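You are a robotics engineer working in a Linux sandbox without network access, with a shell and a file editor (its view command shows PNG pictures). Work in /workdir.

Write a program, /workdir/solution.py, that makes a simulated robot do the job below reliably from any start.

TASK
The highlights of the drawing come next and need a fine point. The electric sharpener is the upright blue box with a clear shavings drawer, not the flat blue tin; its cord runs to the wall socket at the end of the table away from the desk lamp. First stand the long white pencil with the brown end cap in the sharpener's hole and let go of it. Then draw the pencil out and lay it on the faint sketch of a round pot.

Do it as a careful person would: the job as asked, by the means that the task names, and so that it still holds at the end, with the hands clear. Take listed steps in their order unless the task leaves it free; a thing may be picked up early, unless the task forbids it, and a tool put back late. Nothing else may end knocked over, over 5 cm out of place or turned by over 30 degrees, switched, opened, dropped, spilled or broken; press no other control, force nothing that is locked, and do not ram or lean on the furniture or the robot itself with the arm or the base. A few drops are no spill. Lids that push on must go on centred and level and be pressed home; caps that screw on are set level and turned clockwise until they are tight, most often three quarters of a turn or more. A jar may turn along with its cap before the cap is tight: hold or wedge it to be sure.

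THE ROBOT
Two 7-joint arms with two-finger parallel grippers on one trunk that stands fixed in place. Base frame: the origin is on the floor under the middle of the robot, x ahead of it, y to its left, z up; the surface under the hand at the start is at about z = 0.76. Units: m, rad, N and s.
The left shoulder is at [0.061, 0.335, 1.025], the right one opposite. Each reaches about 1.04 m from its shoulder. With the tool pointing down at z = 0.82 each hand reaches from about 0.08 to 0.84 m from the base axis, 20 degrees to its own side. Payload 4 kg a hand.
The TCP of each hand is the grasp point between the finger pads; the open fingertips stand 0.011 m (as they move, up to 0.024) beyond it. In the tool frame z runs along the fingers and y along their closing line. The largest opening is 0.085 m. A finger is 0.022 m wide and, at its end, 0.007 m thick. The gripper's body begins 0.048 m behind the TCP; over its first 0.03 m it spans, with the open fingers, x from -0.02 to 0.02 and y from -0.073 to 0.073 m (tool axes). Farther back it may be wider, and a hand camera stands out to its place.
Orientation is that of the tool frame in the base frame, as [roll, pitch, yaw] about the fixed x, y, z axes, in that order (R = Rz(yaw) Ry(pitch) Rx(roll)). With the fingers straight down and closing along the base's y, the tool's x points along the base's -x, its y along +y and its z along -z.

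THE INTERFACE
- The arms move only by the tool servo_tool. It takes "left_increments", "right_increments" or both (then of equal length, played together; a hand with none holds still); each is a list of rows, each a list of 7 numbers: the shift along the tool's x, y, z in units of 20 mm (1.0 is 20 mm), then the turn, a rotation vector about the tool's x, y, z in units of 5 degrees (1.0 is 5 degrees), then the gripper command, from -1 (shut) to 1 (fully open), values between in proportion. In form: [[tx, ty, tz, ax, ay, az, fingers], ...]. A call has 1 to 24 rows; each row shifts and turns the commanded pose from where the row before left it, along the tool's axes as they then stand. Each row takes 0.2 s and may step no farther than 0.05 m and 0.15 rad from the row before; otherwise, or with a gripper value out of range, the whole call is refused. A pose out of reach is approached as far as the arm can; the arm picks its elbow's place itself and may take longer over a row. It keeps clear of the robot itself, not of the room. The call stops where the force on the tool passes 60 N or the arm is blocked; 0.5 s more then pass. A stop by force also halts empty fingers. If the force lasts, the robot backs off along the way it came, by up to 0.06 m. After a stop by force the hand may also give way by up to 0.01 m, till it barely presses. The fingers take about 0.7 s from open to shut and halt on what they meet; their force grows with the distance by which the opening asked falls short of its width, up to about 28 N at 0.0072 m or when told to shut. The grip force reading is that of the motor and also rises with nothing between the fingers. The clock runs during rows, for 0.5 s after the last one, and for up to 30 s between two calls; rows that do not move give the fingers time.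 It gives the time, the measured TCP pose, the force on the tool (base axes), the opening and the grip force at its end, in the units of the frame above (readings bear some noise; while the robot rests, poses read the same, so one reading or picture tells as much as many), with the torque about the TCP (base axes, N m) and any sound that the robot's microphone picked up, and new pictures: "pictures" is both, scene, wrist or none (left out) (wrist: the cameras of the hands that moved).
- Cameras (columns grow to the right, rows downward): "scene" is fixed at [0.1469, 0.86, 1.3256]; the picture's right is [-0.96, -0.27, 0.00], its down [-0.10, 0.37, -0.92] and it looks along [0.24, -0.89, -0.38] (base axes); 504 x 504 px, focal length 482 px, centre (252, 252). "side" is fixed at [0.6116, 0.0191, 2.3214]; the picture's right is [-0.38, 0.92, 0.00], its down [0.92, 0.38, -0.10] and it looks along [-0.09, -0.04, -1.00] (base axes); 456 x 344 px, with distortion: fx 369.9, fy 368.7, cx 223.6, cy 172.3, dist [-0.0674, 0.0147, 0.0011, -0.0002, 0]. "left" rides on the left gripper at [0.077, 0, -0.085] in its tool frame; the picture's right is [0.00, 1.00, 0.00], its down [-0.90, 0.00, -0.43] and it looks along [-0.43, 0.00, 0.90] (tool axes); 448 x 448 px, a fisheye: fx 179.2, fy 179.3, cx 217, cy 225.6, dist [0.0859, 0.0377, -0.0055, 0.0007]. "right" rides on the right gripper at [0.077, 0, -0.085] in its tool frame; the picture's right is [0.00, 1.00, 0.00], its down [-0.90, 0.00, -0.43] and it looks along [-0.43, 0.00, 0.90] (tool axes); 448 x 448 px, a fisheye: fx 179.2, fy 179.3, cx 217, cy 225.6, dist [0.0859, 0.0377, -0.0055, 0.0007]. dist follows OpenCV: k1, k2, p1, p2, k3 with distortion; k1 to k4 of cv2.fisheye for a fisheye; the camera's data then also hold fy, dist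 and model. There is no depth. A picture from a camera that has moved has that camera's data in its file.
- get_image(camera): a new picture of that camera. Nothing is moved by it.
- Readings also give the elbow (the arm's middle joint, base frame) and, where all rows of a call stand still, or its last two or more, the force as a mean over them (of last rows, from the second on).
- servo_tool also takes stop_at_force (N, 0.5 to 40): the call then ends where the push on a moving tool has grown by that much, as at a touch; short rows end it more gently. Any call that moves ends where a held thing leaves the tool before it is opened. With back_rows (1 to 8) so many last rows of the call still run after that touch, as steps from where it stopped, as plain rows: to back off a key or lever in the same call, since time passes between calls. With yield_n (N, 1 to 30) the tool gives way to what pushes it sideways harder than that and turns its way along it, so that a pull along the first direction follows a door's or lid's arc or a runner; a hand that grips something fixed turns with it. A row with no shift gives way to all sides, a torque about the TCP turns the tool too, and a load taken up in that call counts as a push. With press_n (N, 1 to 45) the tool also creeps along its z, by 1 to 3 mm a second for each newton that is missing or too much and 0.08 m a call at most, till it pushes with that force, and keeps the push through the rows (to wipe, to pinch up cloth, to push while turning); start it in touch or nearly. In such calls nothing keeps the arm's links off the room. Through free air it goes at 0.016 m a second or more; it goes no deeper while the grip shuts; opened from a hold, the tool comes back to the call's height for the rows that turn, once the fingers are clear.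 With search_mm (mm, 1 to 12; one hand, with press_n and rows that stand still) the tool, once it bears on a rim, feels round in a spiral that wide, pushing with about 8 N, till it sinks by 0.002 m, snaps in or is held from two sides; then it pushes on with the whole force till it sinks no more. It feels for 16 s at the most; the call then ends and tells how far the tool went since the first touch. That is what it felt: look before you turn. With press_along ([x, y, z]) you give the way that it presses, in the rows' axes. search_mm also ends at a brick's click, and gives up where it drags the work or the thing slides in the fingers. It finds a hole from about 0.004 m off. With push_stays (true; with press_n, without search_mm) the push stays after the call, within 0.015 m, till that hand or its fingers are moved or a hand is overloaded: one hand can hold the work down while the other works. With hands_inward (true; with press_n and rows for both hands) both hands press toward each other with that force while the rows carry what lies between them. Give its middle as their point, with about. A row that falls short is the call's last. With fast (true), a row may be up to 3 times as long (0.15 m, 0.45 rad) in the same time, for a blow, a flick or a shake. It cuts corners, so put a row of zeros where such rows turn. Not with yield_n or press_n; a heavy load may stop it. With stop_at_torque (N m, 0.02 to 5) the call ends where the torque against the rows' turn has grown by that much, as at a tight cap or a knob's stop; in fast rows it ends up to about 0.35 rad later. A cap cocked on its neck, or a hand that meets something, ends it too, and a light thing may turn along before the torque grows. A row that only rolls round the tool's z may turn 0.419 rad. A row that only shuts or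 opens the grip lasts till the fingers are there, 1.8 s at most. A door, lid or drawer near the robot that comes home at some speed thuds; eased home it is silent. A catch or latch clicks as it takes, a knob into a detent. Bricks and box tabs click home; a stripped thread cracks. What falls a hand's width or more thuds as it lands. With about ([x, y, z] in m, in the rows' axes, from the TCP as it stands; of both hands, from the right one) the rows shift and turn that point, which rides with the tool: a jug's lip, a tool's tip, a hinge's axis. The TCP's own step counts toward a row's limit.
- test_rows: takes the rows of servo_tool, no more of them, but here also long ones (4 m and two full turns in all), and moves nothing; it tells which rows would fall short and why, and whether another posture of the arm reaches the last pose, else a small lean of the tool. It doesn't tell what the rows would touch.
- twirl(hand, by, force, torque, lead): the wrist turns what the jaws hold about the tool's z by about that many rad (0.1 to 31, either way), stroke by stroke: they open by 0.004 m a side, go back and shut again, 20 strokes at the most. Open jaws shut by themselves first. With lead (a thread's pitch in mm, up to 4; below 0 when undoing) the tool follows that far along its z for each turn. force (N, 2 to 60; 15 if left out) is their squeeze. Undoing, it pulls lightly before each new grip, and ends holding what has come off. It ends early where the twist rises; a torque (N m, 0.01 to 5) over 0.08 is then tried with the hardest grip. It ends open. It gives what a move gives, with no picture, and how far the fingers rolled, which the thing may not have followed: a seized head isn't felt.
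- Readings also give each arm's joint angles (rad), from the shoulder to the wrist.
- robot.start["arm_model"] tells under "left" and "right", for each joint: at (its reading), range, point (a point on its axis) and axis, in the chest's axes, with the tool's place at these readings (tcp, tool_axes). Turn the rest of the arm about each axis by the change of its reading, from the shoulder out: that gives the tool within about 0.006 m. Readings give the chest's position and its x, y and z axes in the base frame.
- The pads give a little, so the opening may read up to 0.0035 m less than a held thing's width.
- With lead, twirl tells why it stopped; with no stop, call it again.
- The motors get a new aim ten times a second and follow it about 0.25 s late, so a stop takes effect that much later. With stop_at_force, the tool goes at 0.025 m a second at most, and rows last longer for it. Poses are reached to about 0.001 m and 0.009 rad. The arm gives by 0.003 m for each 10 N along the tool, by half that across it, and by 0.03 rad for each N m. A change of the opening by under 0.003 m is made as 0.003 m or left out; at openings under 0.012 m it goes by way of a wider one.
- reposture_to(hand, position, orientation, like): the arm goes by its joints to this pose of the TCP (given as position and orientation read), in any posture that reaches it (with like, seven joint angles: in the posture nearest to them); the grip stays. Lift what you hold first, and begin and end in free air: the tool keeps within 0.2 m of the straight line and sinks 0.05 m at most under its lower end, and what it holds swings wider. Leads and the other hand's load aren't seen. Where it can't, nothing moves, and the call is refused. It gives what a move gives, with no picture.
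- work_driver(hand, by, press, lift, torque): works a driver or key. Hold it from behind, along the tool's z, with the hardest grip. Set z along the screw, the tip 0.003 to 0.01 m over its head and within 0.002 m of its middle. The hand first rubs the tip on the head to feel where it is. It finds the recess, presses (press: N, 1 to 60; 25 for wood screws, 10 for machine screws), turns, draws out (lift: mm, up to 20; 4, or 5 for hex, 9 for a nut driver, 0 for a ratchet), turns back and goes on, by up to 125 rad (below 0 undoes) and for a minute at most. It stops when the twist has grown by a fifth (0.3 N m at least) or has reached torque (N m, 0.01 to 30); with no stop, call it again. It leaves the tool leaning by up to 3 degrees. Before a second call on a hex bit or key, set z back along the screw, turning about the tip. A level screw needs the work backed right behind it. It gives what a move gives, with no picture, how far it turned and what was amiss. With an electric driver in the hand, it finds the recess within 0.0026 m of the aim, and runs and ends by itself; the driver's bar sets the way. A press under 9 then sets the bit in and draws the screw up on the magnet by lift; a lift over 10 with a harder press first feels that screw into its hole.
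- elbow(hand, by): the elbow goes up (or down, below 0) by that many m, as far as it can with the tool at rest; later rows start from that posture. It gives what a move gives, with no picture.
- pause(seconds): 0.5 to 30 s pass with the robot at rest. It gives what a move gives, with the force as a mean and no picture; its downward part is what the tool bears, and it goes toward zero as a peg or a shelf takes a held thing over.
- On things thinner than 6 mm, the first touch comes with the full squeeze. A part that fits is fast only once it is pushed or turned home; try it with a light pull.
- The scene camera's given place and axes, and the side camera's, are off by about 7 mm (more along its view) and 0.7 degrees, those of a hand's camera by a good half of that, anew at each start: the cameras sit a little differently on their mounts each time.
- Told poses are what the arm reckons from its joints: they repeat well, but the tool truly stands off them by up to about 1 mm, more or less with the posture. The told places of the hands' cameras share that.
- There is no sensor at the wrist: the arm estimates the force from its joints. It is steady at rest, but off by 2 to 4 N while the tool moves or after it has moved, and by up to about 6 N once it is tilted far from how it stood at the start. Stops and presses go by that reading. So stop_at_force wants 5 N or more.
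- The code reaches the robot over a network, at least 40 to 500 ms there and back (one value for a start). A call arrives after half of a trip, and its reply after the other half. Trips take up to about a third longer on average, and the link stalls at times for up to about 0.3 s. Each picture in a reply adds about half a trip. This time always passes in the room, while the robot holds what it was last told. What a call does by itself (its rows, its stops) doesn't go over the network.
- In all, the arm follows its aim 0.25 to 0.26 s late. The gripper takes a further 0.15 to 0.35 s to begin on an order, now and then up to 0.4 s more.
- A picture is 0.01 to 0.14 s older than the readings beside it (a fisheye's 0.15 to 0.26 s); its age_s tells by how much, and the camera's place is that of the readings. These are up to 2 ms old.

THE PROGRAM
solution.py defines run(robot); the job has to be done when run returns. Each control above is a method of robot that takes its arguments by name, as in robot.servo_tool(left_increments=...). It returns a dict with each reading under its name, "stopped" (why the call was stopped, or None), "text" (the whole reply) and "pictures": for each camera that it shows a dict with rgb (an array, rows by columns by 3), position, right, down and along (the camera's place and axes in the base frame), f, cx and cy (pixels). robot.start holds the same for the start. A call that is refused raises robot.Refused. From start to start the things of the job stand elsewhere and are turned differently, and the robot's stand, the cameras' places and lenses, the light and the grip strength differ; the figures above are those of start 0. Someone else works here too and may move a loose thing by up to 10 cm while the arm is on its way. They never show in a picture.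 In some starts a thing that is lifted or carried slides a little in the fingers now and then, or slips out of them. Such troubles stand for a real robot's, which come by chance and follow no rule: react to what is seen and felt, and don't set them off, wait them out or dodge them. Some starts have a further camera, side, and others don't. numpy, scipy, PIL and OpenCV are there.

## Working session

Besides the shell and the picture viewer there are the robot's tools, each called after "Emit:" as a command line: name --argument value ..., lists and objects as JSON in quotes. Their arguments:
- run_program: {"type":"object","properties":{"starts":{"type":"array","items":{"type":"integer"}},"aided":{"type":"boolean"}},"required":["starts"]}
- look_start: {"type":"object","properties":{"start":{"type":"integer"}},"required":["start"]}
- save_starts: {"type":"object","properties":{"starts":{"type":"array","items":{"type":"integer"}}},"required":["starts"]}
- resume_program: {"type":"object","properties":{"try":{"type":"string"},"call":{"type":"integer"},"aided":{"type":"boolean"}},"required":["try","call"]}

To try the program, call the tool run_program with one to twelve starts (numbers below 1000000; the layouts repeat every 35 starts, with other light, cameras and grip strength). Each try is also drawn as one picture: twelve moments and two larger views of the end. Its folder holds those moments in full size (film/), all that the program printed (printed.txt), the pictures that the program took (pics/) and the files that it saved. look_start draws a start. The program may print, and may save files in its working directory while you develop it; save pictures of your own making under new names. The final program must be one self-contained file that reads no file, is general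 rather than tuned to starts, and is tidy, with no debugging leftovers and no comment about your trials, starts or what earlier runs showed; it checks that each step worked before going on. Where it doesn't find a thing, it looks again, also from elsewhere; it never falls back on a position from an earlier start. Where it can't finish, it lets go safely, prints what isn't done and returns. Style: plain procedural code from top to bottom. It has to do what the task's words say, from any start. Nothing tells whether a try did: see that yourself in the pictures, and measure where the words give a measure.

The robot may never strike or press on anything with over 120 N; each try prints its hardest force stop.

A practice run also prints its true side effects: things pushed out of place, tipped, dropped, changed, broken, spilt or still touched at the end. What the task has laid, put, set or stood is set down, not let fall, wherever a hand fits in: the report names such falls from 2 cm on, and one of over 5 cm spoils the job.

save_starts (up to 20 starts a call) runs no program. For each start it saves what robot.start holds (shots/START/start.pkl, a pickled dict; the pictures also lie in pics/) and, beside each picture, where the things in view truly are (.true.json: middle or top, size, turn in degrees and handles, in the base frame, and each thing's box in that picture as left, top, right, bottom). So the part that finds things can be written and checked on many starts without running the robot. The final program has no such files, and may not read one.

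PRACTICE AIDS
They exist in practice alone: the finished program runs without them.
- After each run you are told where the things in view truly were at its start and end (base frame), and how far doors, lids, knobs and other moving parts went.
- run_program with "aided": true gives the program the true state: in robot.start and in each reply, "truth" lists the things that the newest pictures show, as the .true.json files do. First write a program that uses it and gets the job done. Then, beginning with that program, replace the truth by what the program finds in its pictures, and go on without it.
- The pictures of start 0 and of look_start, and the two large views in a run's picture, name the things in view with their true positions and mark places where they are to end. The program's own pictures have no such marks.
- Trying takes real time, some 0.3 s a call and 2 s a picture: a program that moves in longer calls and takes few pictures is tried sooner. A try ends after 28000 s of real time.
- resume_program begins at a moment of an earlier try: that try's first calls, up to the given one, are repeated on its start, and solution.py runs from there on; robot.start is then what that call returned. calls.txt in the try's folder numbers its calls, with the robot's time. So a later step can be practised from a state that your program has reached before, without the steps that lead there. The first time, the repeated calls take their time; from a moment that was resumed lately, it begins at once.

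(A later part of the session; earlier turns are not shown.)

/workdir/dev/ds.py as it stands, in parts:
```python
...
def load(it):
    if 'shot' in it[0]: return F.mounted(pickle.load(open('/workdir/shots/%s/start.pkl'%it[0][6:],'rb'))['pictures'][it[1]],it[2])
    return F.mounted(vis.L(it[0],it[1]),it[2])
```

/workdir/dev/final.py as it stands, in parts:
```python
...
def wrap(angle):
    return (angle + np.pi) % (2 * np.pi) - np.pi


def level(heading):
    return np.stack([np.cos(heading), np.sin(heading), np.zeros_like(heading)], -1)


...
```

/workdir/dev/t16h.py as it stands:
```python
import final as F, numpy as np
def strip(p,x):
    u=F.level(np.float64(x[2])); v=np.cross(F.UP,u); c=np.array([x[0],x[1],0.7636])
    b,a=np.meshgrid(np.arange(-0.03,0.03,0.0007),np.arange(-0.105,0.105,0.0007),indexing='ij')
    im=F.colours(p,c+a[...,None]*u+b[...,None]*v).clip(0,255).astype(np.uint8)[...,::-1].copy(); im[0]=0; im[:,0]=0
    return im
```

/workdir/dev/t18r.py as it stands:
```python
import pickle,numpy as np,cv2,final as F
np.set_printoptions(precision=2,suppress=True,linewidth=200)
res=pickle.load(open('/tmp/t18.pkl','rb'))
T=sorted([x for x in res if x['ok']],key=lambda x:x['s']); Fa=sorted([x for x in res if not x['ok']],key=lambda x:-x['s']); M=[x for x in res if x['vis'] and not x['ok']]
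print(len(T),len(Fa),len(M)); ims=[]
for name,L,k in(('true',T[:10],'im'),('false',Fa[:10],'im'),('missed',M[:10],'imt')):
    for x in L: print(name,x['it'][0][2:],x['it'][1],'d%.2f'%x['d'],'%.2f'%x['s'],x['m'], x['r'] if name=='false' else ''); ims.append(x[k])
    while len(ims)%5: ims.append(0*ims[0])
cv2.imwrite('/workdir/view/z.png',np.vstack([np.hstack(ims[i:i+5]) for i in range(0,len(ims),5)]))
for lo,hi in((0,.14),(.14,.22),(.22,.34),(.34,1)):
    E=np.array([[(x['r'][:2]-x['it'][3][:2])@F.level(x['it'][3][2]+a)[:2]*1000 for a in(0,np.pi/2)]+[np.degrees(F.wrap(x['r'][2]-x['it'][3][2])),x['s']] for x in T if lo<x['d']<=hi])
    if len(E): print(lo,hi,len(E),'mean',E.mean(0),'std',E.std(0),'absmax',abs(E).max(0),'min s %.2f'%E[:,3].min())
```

```bash
cd /workdir/dev; sed -n 345,440p final.py; cat > t18c.py <<'E'
import pickle,numpy as np,final as F
np.set_printoptions(precision=2,suppress=True,linewidth=200)
for f in ('old','new'):
    res=pickle.load(open(f'/tmp/t18{f}.pkl','rb'))
    T=sorted([x for x in res if x['ok']],key=lambda x:x['s']); Fa=sorted([x for x in res if not x['ok']],key=lambda x:-x['s']); M=[x for x in res if x['vis'] and not x['ok']]
    print(f,len(res),'true',len(T),'false',len(Fa),'missed',len(M))
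    print(' lowest true',[round(x['s'],2) for x in T[:12]])
    print(' highest false',[round(x['s'],2) for x in Fa[:12]])
    print(' missed',[(x['it'][0],x['it'][1],round(x['d'],2),round(x['s'],2)) for x in M[:10]])
    for lo,hi in((0,.14),(.14,.22),(.22,.34),(.34,1)):
        E=np.array([[(x['r'][:2]-x['it'][3][:2])@F.level(x['it'][3][2]+a)[:2]*1000 for a in(0,np.pi/2)]+[np.degrees(F.wrap(x['r'][2]-x['it'][3][2])),x['s']] for x in T if lo<x['d']<=hi])
        if len(E): print(' ',lo,hi,len(E),'mean',E.mean(0),'std',E.std(0),'absmax',abs(E).max(0),'min s %.2f'%E[:,3].min())
E
python3 t18c.py
```

```text
    explained = (ridge * expected).mean((0, 2, 3)).clip(0) * sharpness
    return explained, explained / (misfit + 0.002)


def lying_pencil(pic, around, half):
    """The best match in a square of the table: its score and (the middle's x and y, yaw from cap to point)."""
    points = grid(around, TABLE + RADIUS, half, 0.002)
    red, _, blue = np.moveaxis(colours(pic, points), -1, 0)
    disc = cv2.getStructuringElement(cv2.MORPH_ELLIPSE, (9, 9))
    cap_like = np.min([cv2.dilate(red, disc) - red, cv2.dilate(blue, disc, iterations=2) - blue,
                       1.5 * (red - blue)], 0)
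    cap_like *= cap_like == cv2.dilate(cap_like, np.ones((3, 3)))
    caps = points.reshape(-1, 3)[np.argsort(-cap_like.ravel())[:300]]
    guesses = np.stack(np.broadcast_arrays(caps[:, :1], caps[:, 1:2], np.arange(0, 2 * np.pi, 0.04)), -1)
    scores = pencil_match(pic, guesses.reshape(-1, 3), 0.007)[1].reshape(len(caps), -1)
    nudges = np.mgrid[-2:3, -2:3, -4:5].reshape(3, -1).T * [1, 1, 12]
    places = []
    for i in np.argsort(-scores.max(1))[:12]:
        place = guesses[i, scores[i].argmax()]
        for step in (0.002, 0.002, 0.001, 0.0005):
            tries = place + step * nudges
            place = tries[np.prod(pencil_match(pic, tries, 0.0015), 0).argmax()]
        places.append(place)
    scores = pencil_match(pic, np.array(places), 0.0015)[1]
    best = places[scores.argmax()]
    return scores.max(), best + (LENGTH / 2 - CAP_MIDDLE) * level(best[2])


def held_pencil(hand):
    """For a square grip: the point's x and y in the tool frame, and the pencil's tilt out of -x.

    The camera sees both ends of the barrel past the fingers; their known distance gives the tilt.
    """
    pic, (position, axes) = look(hand), pose(hand)
    x, y, surface = np.arange(0.07, -0.135, -0.00025), np.arange(-32, 33) * 0.00025, PINCH - RADIUS
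    strip = colours(pic, position + np.stack(np.broadcast_arrays(x[:, None], y, surface), -1) @ axes.T)
    red, _, blue = strip[:, 24:41].mean(1).T
    start = np.argmax(gaussian_filter1d(blue, 3, order=1) * (x > 0.01))
    white, barrel = 2 * blue - red, BARREL_END - BARREL_START
    drop = minimum_filter1d(white, 61, origin=30) - np.roll(gaussian_filter1d(white, 6), -20)
    rough = np.argmax(np.where(abs(x[start] - x - barrel) < 0.025, drop, -np.inf))
    end = rough + np.argmin(gaussian_filter1d(white, 5, order=1)[rough:rough + 24])
    edges = gaussian_filter1d(strip[end - 40:end - 8].min(-1).mean(0), 2, order=1)
    sideways = y[18 + np.argmax(edges[4:-32].clip(0) * -edges[32:-4])]
    eye = (pic["origin"] - position) @ axes
    tilts, ray = np.linspace(-0.2, 0.2, 401), x[[start, end], None] - eye[0]
    ends = eye[0] + ray * (surface - eye[2] - tilts * eye[0]) / (surface - eye[2] + tilts * ray)
    tilt = tilts[np.argmin(abs((ends[0] - ends[1]) * np.hypot(1, tilts) - barrel))]
    return np.array([x[start] + BARREL_START - LENGTH, sideways, tilt])


def standing_pencil(pics, mouth):
    """The cap end's place and the direction to the point of a pencil seated in the hole, or None."""
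    stations = np.arange(0.003, 0.034, 0.001)
    lean_x, lean_y, lift = np.mgrid[-0.2:0.2:0.006, -0.2:0.2:0.006, -0.003:0.0031:0.001].reshape(3, -1, 1, 1)
    axes = -unit(np.concatenate([lean_x, lean_y, np.ones_like(lift)], -1))
    caps = mouth - 0.015 * UP - (LENGTH - HOLE_DEPTH + 0.015 + lift) * axes
    misfits = []
    for pic in pics:
        across = unit(np.cross(axes, caps - pic["origin"]))
        facing = np.cross(axes, across)
        lines = [caps + stations[:, None] * axes + RADIUS * (np.cos(a) * facing + np.sin(a) * across)
                 for a in (-0.7, 0.0, 0.7)]
        light = np.hstack([np.log((colours(pic, line) + 5) / paint(stations)) for line in lines])
        misfits.append(light.std(1).mean(1))
    best = np.argmin(np.sum(misfits, 0))
    return (caps[best, 0], axes[best, 0]) if np.mean(misfits, 0)[best] < 0.29 else None


def mouth_in(pic, around, half, step):
    """The sharpener's mouth (a light ring in a dark ring in a teal dome) in a square, or None."""
    points = grid(around, MOUTH_HEIGHT, half + 0.032, step)
    rgb = colours(pic, points)
    distance = np.linalg.norm(grid([0, 0], 0, 0.032, step), axis=-1)

    def ring(image, radius, width):
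        weights = np.exp(-((distance - radius) / width) ** 2)
        return cv2.filter2D(image, -1, weights / weights.sum())

    red, green, _ = np.moveaxis(np.log(rgb + 20), -1, 0)
    inner_edge = ring(red, 0.011, 0.002) - ring(red, 0.015, 0.002)
    outer_edge = ring(green, 0.026, 0.003) - ring(green, 0.018, 0.002)
    teal = (rgb[..., 1:].min(-1) - rgb[..., 0]).clip(0) / (rgb.max(-1) + 20)
    dome = ring(teal, 0.026, 0.003)
    inside = abs(points[..., :2] - around[:2]).max(-1) <= half
    score = inner_edge * (outer_edge > 0.25) * (dome > 0.04) * inside
    return points.reshape(-1, 3)[score.argmax()] if score.max() > 0.12 else None


def ring_shows(pic, mouth, heading):
    """Whether the light ring lies inside the dark one where it should, on that side of the mouth."""
    spokes = level(heading + np.linspace(-0.7, 0.7, 9))
    light, dark = colours(pic, mouth + np.array([0.0105, 0.0165])[:, None, None] * spokes).mean(-1)
    return np.sum(light > 1.4 * dark) >= 3


old 1022 true 636 false 386 missed 16
 lowest true [np.float64(1.17), np.float64(1.19), np.float64(1.23), np.float64(1.23), np.float64(1.25), np.float64(1.28), np.float64(1.29), np.float64(1.33), np.float64(1.38), np.float64(1.47), np.float64(1.54), np.float64(1.59)]
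 highest false [np.float64(4.37), np.float64(3.71), np.float64(3.6), np.float64(3.57), np.float64(3.52), np.float64(3.39), np.float64(3.38), np.float64(3.3), np.float64(3.27), np.float64(3.26), np.float64(3.16), np.float64(3.11)]
 missed [('005_start1', 'b_cal2', np.float64(0.45), np.float64(1.61)), ('006_start8', 'b_cal2', np.float64(0.48), np.float64(1.62)), ('007_start0', 'p007', np.float64(0.44), np.float64(1.1)), ('007_start0', 'p035', np.float64(0.44), np.float64(1.1)), ('007_start2', 'p028', np.float64(0.43), np.float64(0.83)), ('007_start2', 'p033', np.float64(0.43), np.float64(1.26)), ('007_start2', 'p034', np.float64(0.41), np.float64(0.88)), ('007_start2', 'p045', np.float64(0.43), np.float64(0.73)), ('014_start108', 'p025', np.float64(0.45), np.float64(1.12)), ('014_start108', 'p042', np.float64(0.46), np.float64(1.2))]
  0 0.14 17 mean [-0.2  -0.56 -0.53  6.83] std [0.97 2.34 1.92 1.84] absmax [2.65 9.61 8.04 9.53] min s 3.36
  0.14 0.22 303 mean [0.61 0.28 0.05 8.42] std [1.82 1.43 0.75 2.69] absmax [ 5.74  8.84  8.04 16.18] min s 1.93
  0.22 0.34 102 mean [1.25 0.74 0.26 7.3 ] std [2.06 1.75 1.05 2.01] absmax [ 5.06  9.1   7.49 13.33] min s 2.82
  0.34 1 214 mean [-1.51 -0.57  0.2   4.82] std [4.32 3.26 1.22 2.11] absmax [24.75 15.8   9.36 11.47] min s 1.17
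new 1022 true 638 false 384 missed 15
 lowest true [np.float64(1.05), np.float64(1.17), np.float64(1.19), np.float64(1.22), np.float64(1.23), np.float64(1.24), np.float64(1.27), np.float64(1.28), np.float64(1.31), np.float64(1.39), np.float64(1.55), np.float64(1.59)]
 highest false [np.float64(4.31), np.float64(3.71), np.float64(3.57), np.float64(3.54), np.float64(3.43), np.float64(3.42), np.float64(3.39), np.float64(3.29), np.float64(3.26), np.float64(3.26), np.float64(3.16), np.float64(3.1)]
 missed [('005_start1', 'b_cal2', np.float64(0.45), np.float64(1.59)), ('006_start8', 'b_cal2', np.float64(0.48), np.float64(1.61)), ('007_start0', 'p007', np.float64(0.44), np.float64(1.1)), ('007_start0', 'p035', np.float64(0.44), np.float64(1.1)), ('007_start2', 'p028', np.float64(0.43), np.float64(0.87)), ('007_start2', 'p033', np.float64(0.43), np.float64(1.48)), ('007_start2', 'p034', np.float64(0.41), np.float64(0.87)), ('007_start2', 'p045', np.float64(0.43), np.float64(0.77)), ('014_start108', 'p025', np.float64(0.45), np.float64(1.1)), ('014_start108', 'p042', np.float64(0.46), np.float64(1.19))]
  0 0.14 17 mean [-0.09 -0.29 -0.19  6.83] std [0.95 0.94 0.73 1.85] absmax [2.33 2.9  2.54 9.86] min s 3.37
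  0.14 0.22 304 mean [0.62 0.25 0.04 8.4 ] std [1.82 1.23 0.45 2.69] absmax [ 5.7   3.77  2.28 16.05] min s 2.02
  0.22 0.34 102 mean [1.28 0.53 0.1  7.35] std [2.06 1.28 0.5  1.93] absmax [ 4.78  3.66  1.55 13.13] min s 2.99
  0.34 1 215 mean [-1.48 -0.56  0.21  4.8 ] std [4.35 3.18 1.23 2.11] absmax [24.58 12.61  9.36 11.41] min s 1.05
```

```bash
cd /workdir/dev; cp /tmp/t18new.pkl /tmp/t18.pkl; python3 t18r.py | sed -n 1,32p; cat t18.py
```

```text
638 384 15
true shot14 left d0.49 1.05 0 
true 4_start108 p036 d0.45 1.17 0 
true 4_start108 p073 d0.45 1.19 0 
true 4_start108 p062 d0.45 1.22 0 
true 4_start108 p049 d0.45 1.23 0 
true 6_start10 b_cal0 d0.38 1.24 0 
true 4_start108 p084 d0.45 1.27 0 
true 5_start107 p042 d0.35 1.28 0 
true 4_start108 p019 d0.45 1.31 0 
true 6_start5 a_right d0.48 1.39 0 
false 5_start106 p064 d0.00 4.31 0 [0.91 0.05 2.9 ]
false 4_start115 p019 d0.00 3.71 0 [0.68 0.06 3.33]
false 4_start115 p045 d0.00 3.57 0 [0.68 0.06 3.33]
false 4_start115 p067 d0.00 3.54 0 [0.68 0.07 3.33]
false 4_start115 p056 d0.00 3.43 0 [0.68 0.07 3.33]
false 4_start115 p034 d0.00 3.42 0 [0.68 0.06 3.33]
false 4_start115 p089 d0.00 3.39 0 [0.68 0.07 3.33]
false 4_start115 p078 d0.00 3.29 0 [0.67 0.06 3.33]
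false 4_start108 p066 d0.62 3.26 0 [0.68 0.01 3.35]
false 4_start108 p077 d0.62 3.26 0 [0.68 0.01 3.35]
missed 5_start1 b_cal2 d0.45 1.59 0 
missed 6_start8 b_cal2 d0.48 1.61 0 
missed 7_start0 p007 d0.44 1.10 0 
missed 7_start0 p035 d0.44 1.10 0 
missed 7_start2 p028 d0.43 0.87 0 
missed 7_start2 p033 d0.43 1.48 0 
missed 7_start2 p034 d0.41 0.87 0 
missed 7_start2 p045 d0.43 0.77 0 
missed 4_start108 p025 d0.45 1.10 0 
missed 4_start108 p042 d0.46 1.19 0 
0 0.14 17 mean [-0.09 -0.29 -0.19  6.83] std [0.95 0.94 0.73 1.85] absmax [2.33 2.9  2.54 9.86] min s 3.37
import vis, final as F, numpy as np, cv2, ds, sys, pickle
from t16h import strip
from multiprocessing import Pool
np.set_printoptions(precision=2,suppress=True,linewidth=200)
def one(it):
    p=ds.load(it); t=it[3]
    r,s=F.lying_pencil(p,p["origin"],0.36)[::-1]
    ok=t is not None and np.linalg.norm(r[:2]-t[:2])<0.025 and abs(F.wrap(r[2]-t[2]))<0.3
    vis_=False;d=0
    if t is not None:
        ends=np.array([*t[:2],0.7636])+np.array([[-0.08],[0],[0.06]])*F.level(t[2]); u,v=((F.project(p,ends)-[p['cx'],p['cy']])/p['f']).T
        vis_=bool(((np.hypot(u,v)<1.15)&((v<0.6)|(abs(u)<0.35)&(v<0.9))).all()) and abs(t[:2]-p['origin'][:2]).max()<0.3; d=np.linalg.norm(ends[1]-p['origin'])
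    return dict(it=it,r=r,s=s,ok=ok,vis=vis_,d=d,m=0,im=strip(p,r),imt=None if t is None else strip(p,t))
if __name__=='__main__':
    res=Pool(2).map(one,ds.items(),4); pickle.dump(res,open('/tmp/t18%s.pkl'%sys.argv[1],'wb'))
```

View /workdir/view/z.png

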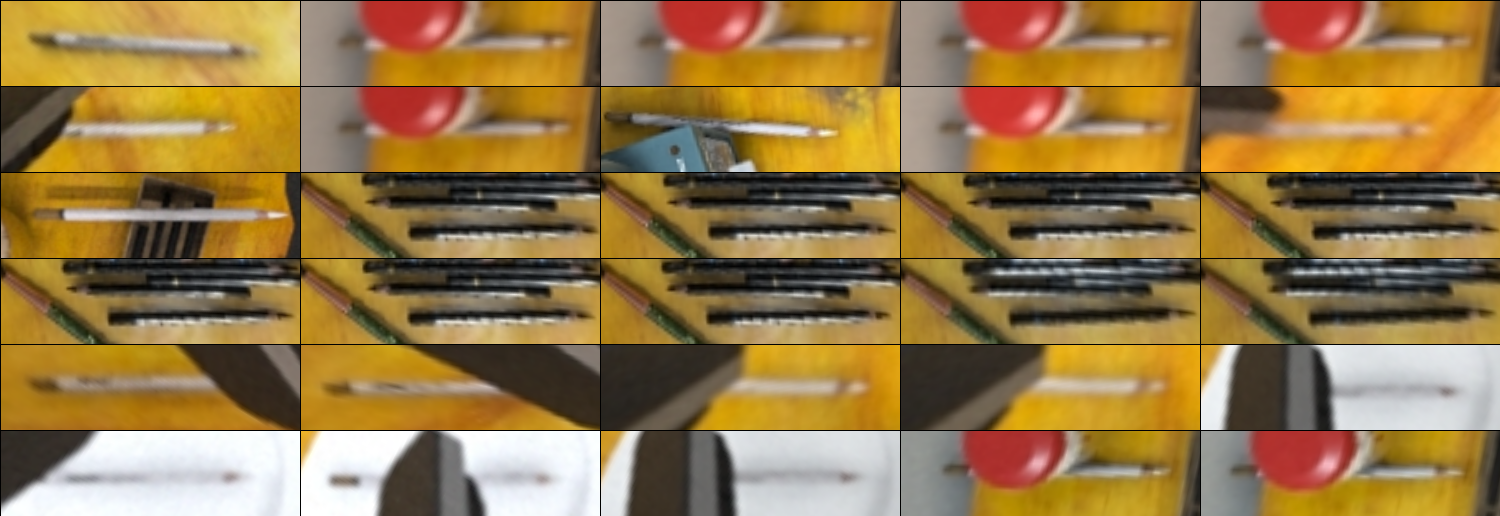

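```bash
cd /workdir/dev; cp final.py final_v5.py; cat build.sh; cat dbg.py; cd /workdir; dev/build.sh dev/dbg.py; awk 'length>120' dev/final.py; python3 -m pyflakes dev/final.py 2>&1 | head
```

```text
#!/bin/sh
cd /workdir && cat dev/final.py $@ > solution.py && python3 -c "import ast;ast.parse(open('solution.py').read())" && echo built


# ======== practice-only logging ========
import pickle as _pk, time as _tm
np.set_printoptions(precision=4, suppress=True, linewidth=220)
_L=[]; _S={'n':0,'truth':{},'r':None}
def _say(*a):
    _L.append(' '.join(map(str,a))); open('log.txt','w').write('\n'.join(_L)+'\n')
class _Spy:
    def __init__(s,r): s._r=r; s.start=r.start; s.Refused=r.Refused; s._truth(r.start)
    def _truth(s,r):
        for t in r.get('truth') or []:
            n=t['name']; c=np.array(t.get('top') if n=='sharpener' else t.get('centre',t.get('top'))); old=_S['truth'].get(n)
            if n=='white charcoal pencil': _say('   TRUE pencil',c,t.get('yaw'),t.get('tilt'))
            elif old is not None and 'charcoal' not in n and np.linalg.norm(c-old)>0.004: _say('   TRUE MOVED',n,old,c)
            elif old is None and n in('sharpener','pot sketch'): _say('   TRUE',n,c)
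            _S['truth'][n]=c
    def __getattr__(s,name):
        f=getattr(s._r,name)
        def call(**k):
            try: r=f(**k)
            except s.Refused as e: _say('  REFUSED',name,e); raise
            if name=='get_image':
                _S['n']+=1; r['state']=_S['r']; _pk.dump(r,open('p%03d.pkl'%_S['n'],'wb')); _say('  pic',_S['n'],k['camera']); s._truth(r)
            else:
                _S['r']={a:b for a,b in r.items() if a not in('pictures','truth','arm_model')}
                h=k.get('hand') or ('left' if 'left_increments' in k else 'right')
                _say('  ',name[:6],h[0],'t',r['time_s'],r[h+'_position'],'F',r[h+'_ft_force'],'w',r[h+'_width'],'q',np.round(r[h+'_joint angles'],2).tolist(),(r['stopped'] or '')[:110])
            return r
        return call
def _short(v):
    if isinstance(v,dict): return 'pic'
    if isinstance(v,(tuple,list)): return '('+', '.join(_short(x) for x in v)+')'
    if isinstance(v,SimpleNamespace): return v.name
    return str(np.round(v,4)) if isinstance(v,(np.ndarray,float)) and np.size(v)<8 else ('M' if isinstance(v,np.ndarray) else str(v))
def _wrap(n,entry):
    f=globals()[n]
    def g(*a,**k):
        if entry: _say('>>',n,_short(a))
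        t=_tm.process_time()
        try: r=f(*a,**k)
        except Setback as e: _say('!!',n,e); raise
        if not entry: _say('==',n,_short(r),'%.1fs'%(_tm.process_time()-t))
        return r
    globals()[n]=g
for _n in 'fit_mount lying_pencil held_pencil standing_pencil mouth_in ring_shows sketch_in bare_spot measure_mouth touch_table'.split(): _wrap(_n,False)
for _n in 'find_pencil find_sketch find_mouth find_standing_pencil pick_up set_down shift insert draw_out let_go reposture'.split(): _wrap(_n,True)
_run=run
def run(robot):
    _run(_Spy(robot)); print('time',_S['r']['time_s'])
built
python3.13: No module named pyflakes
```

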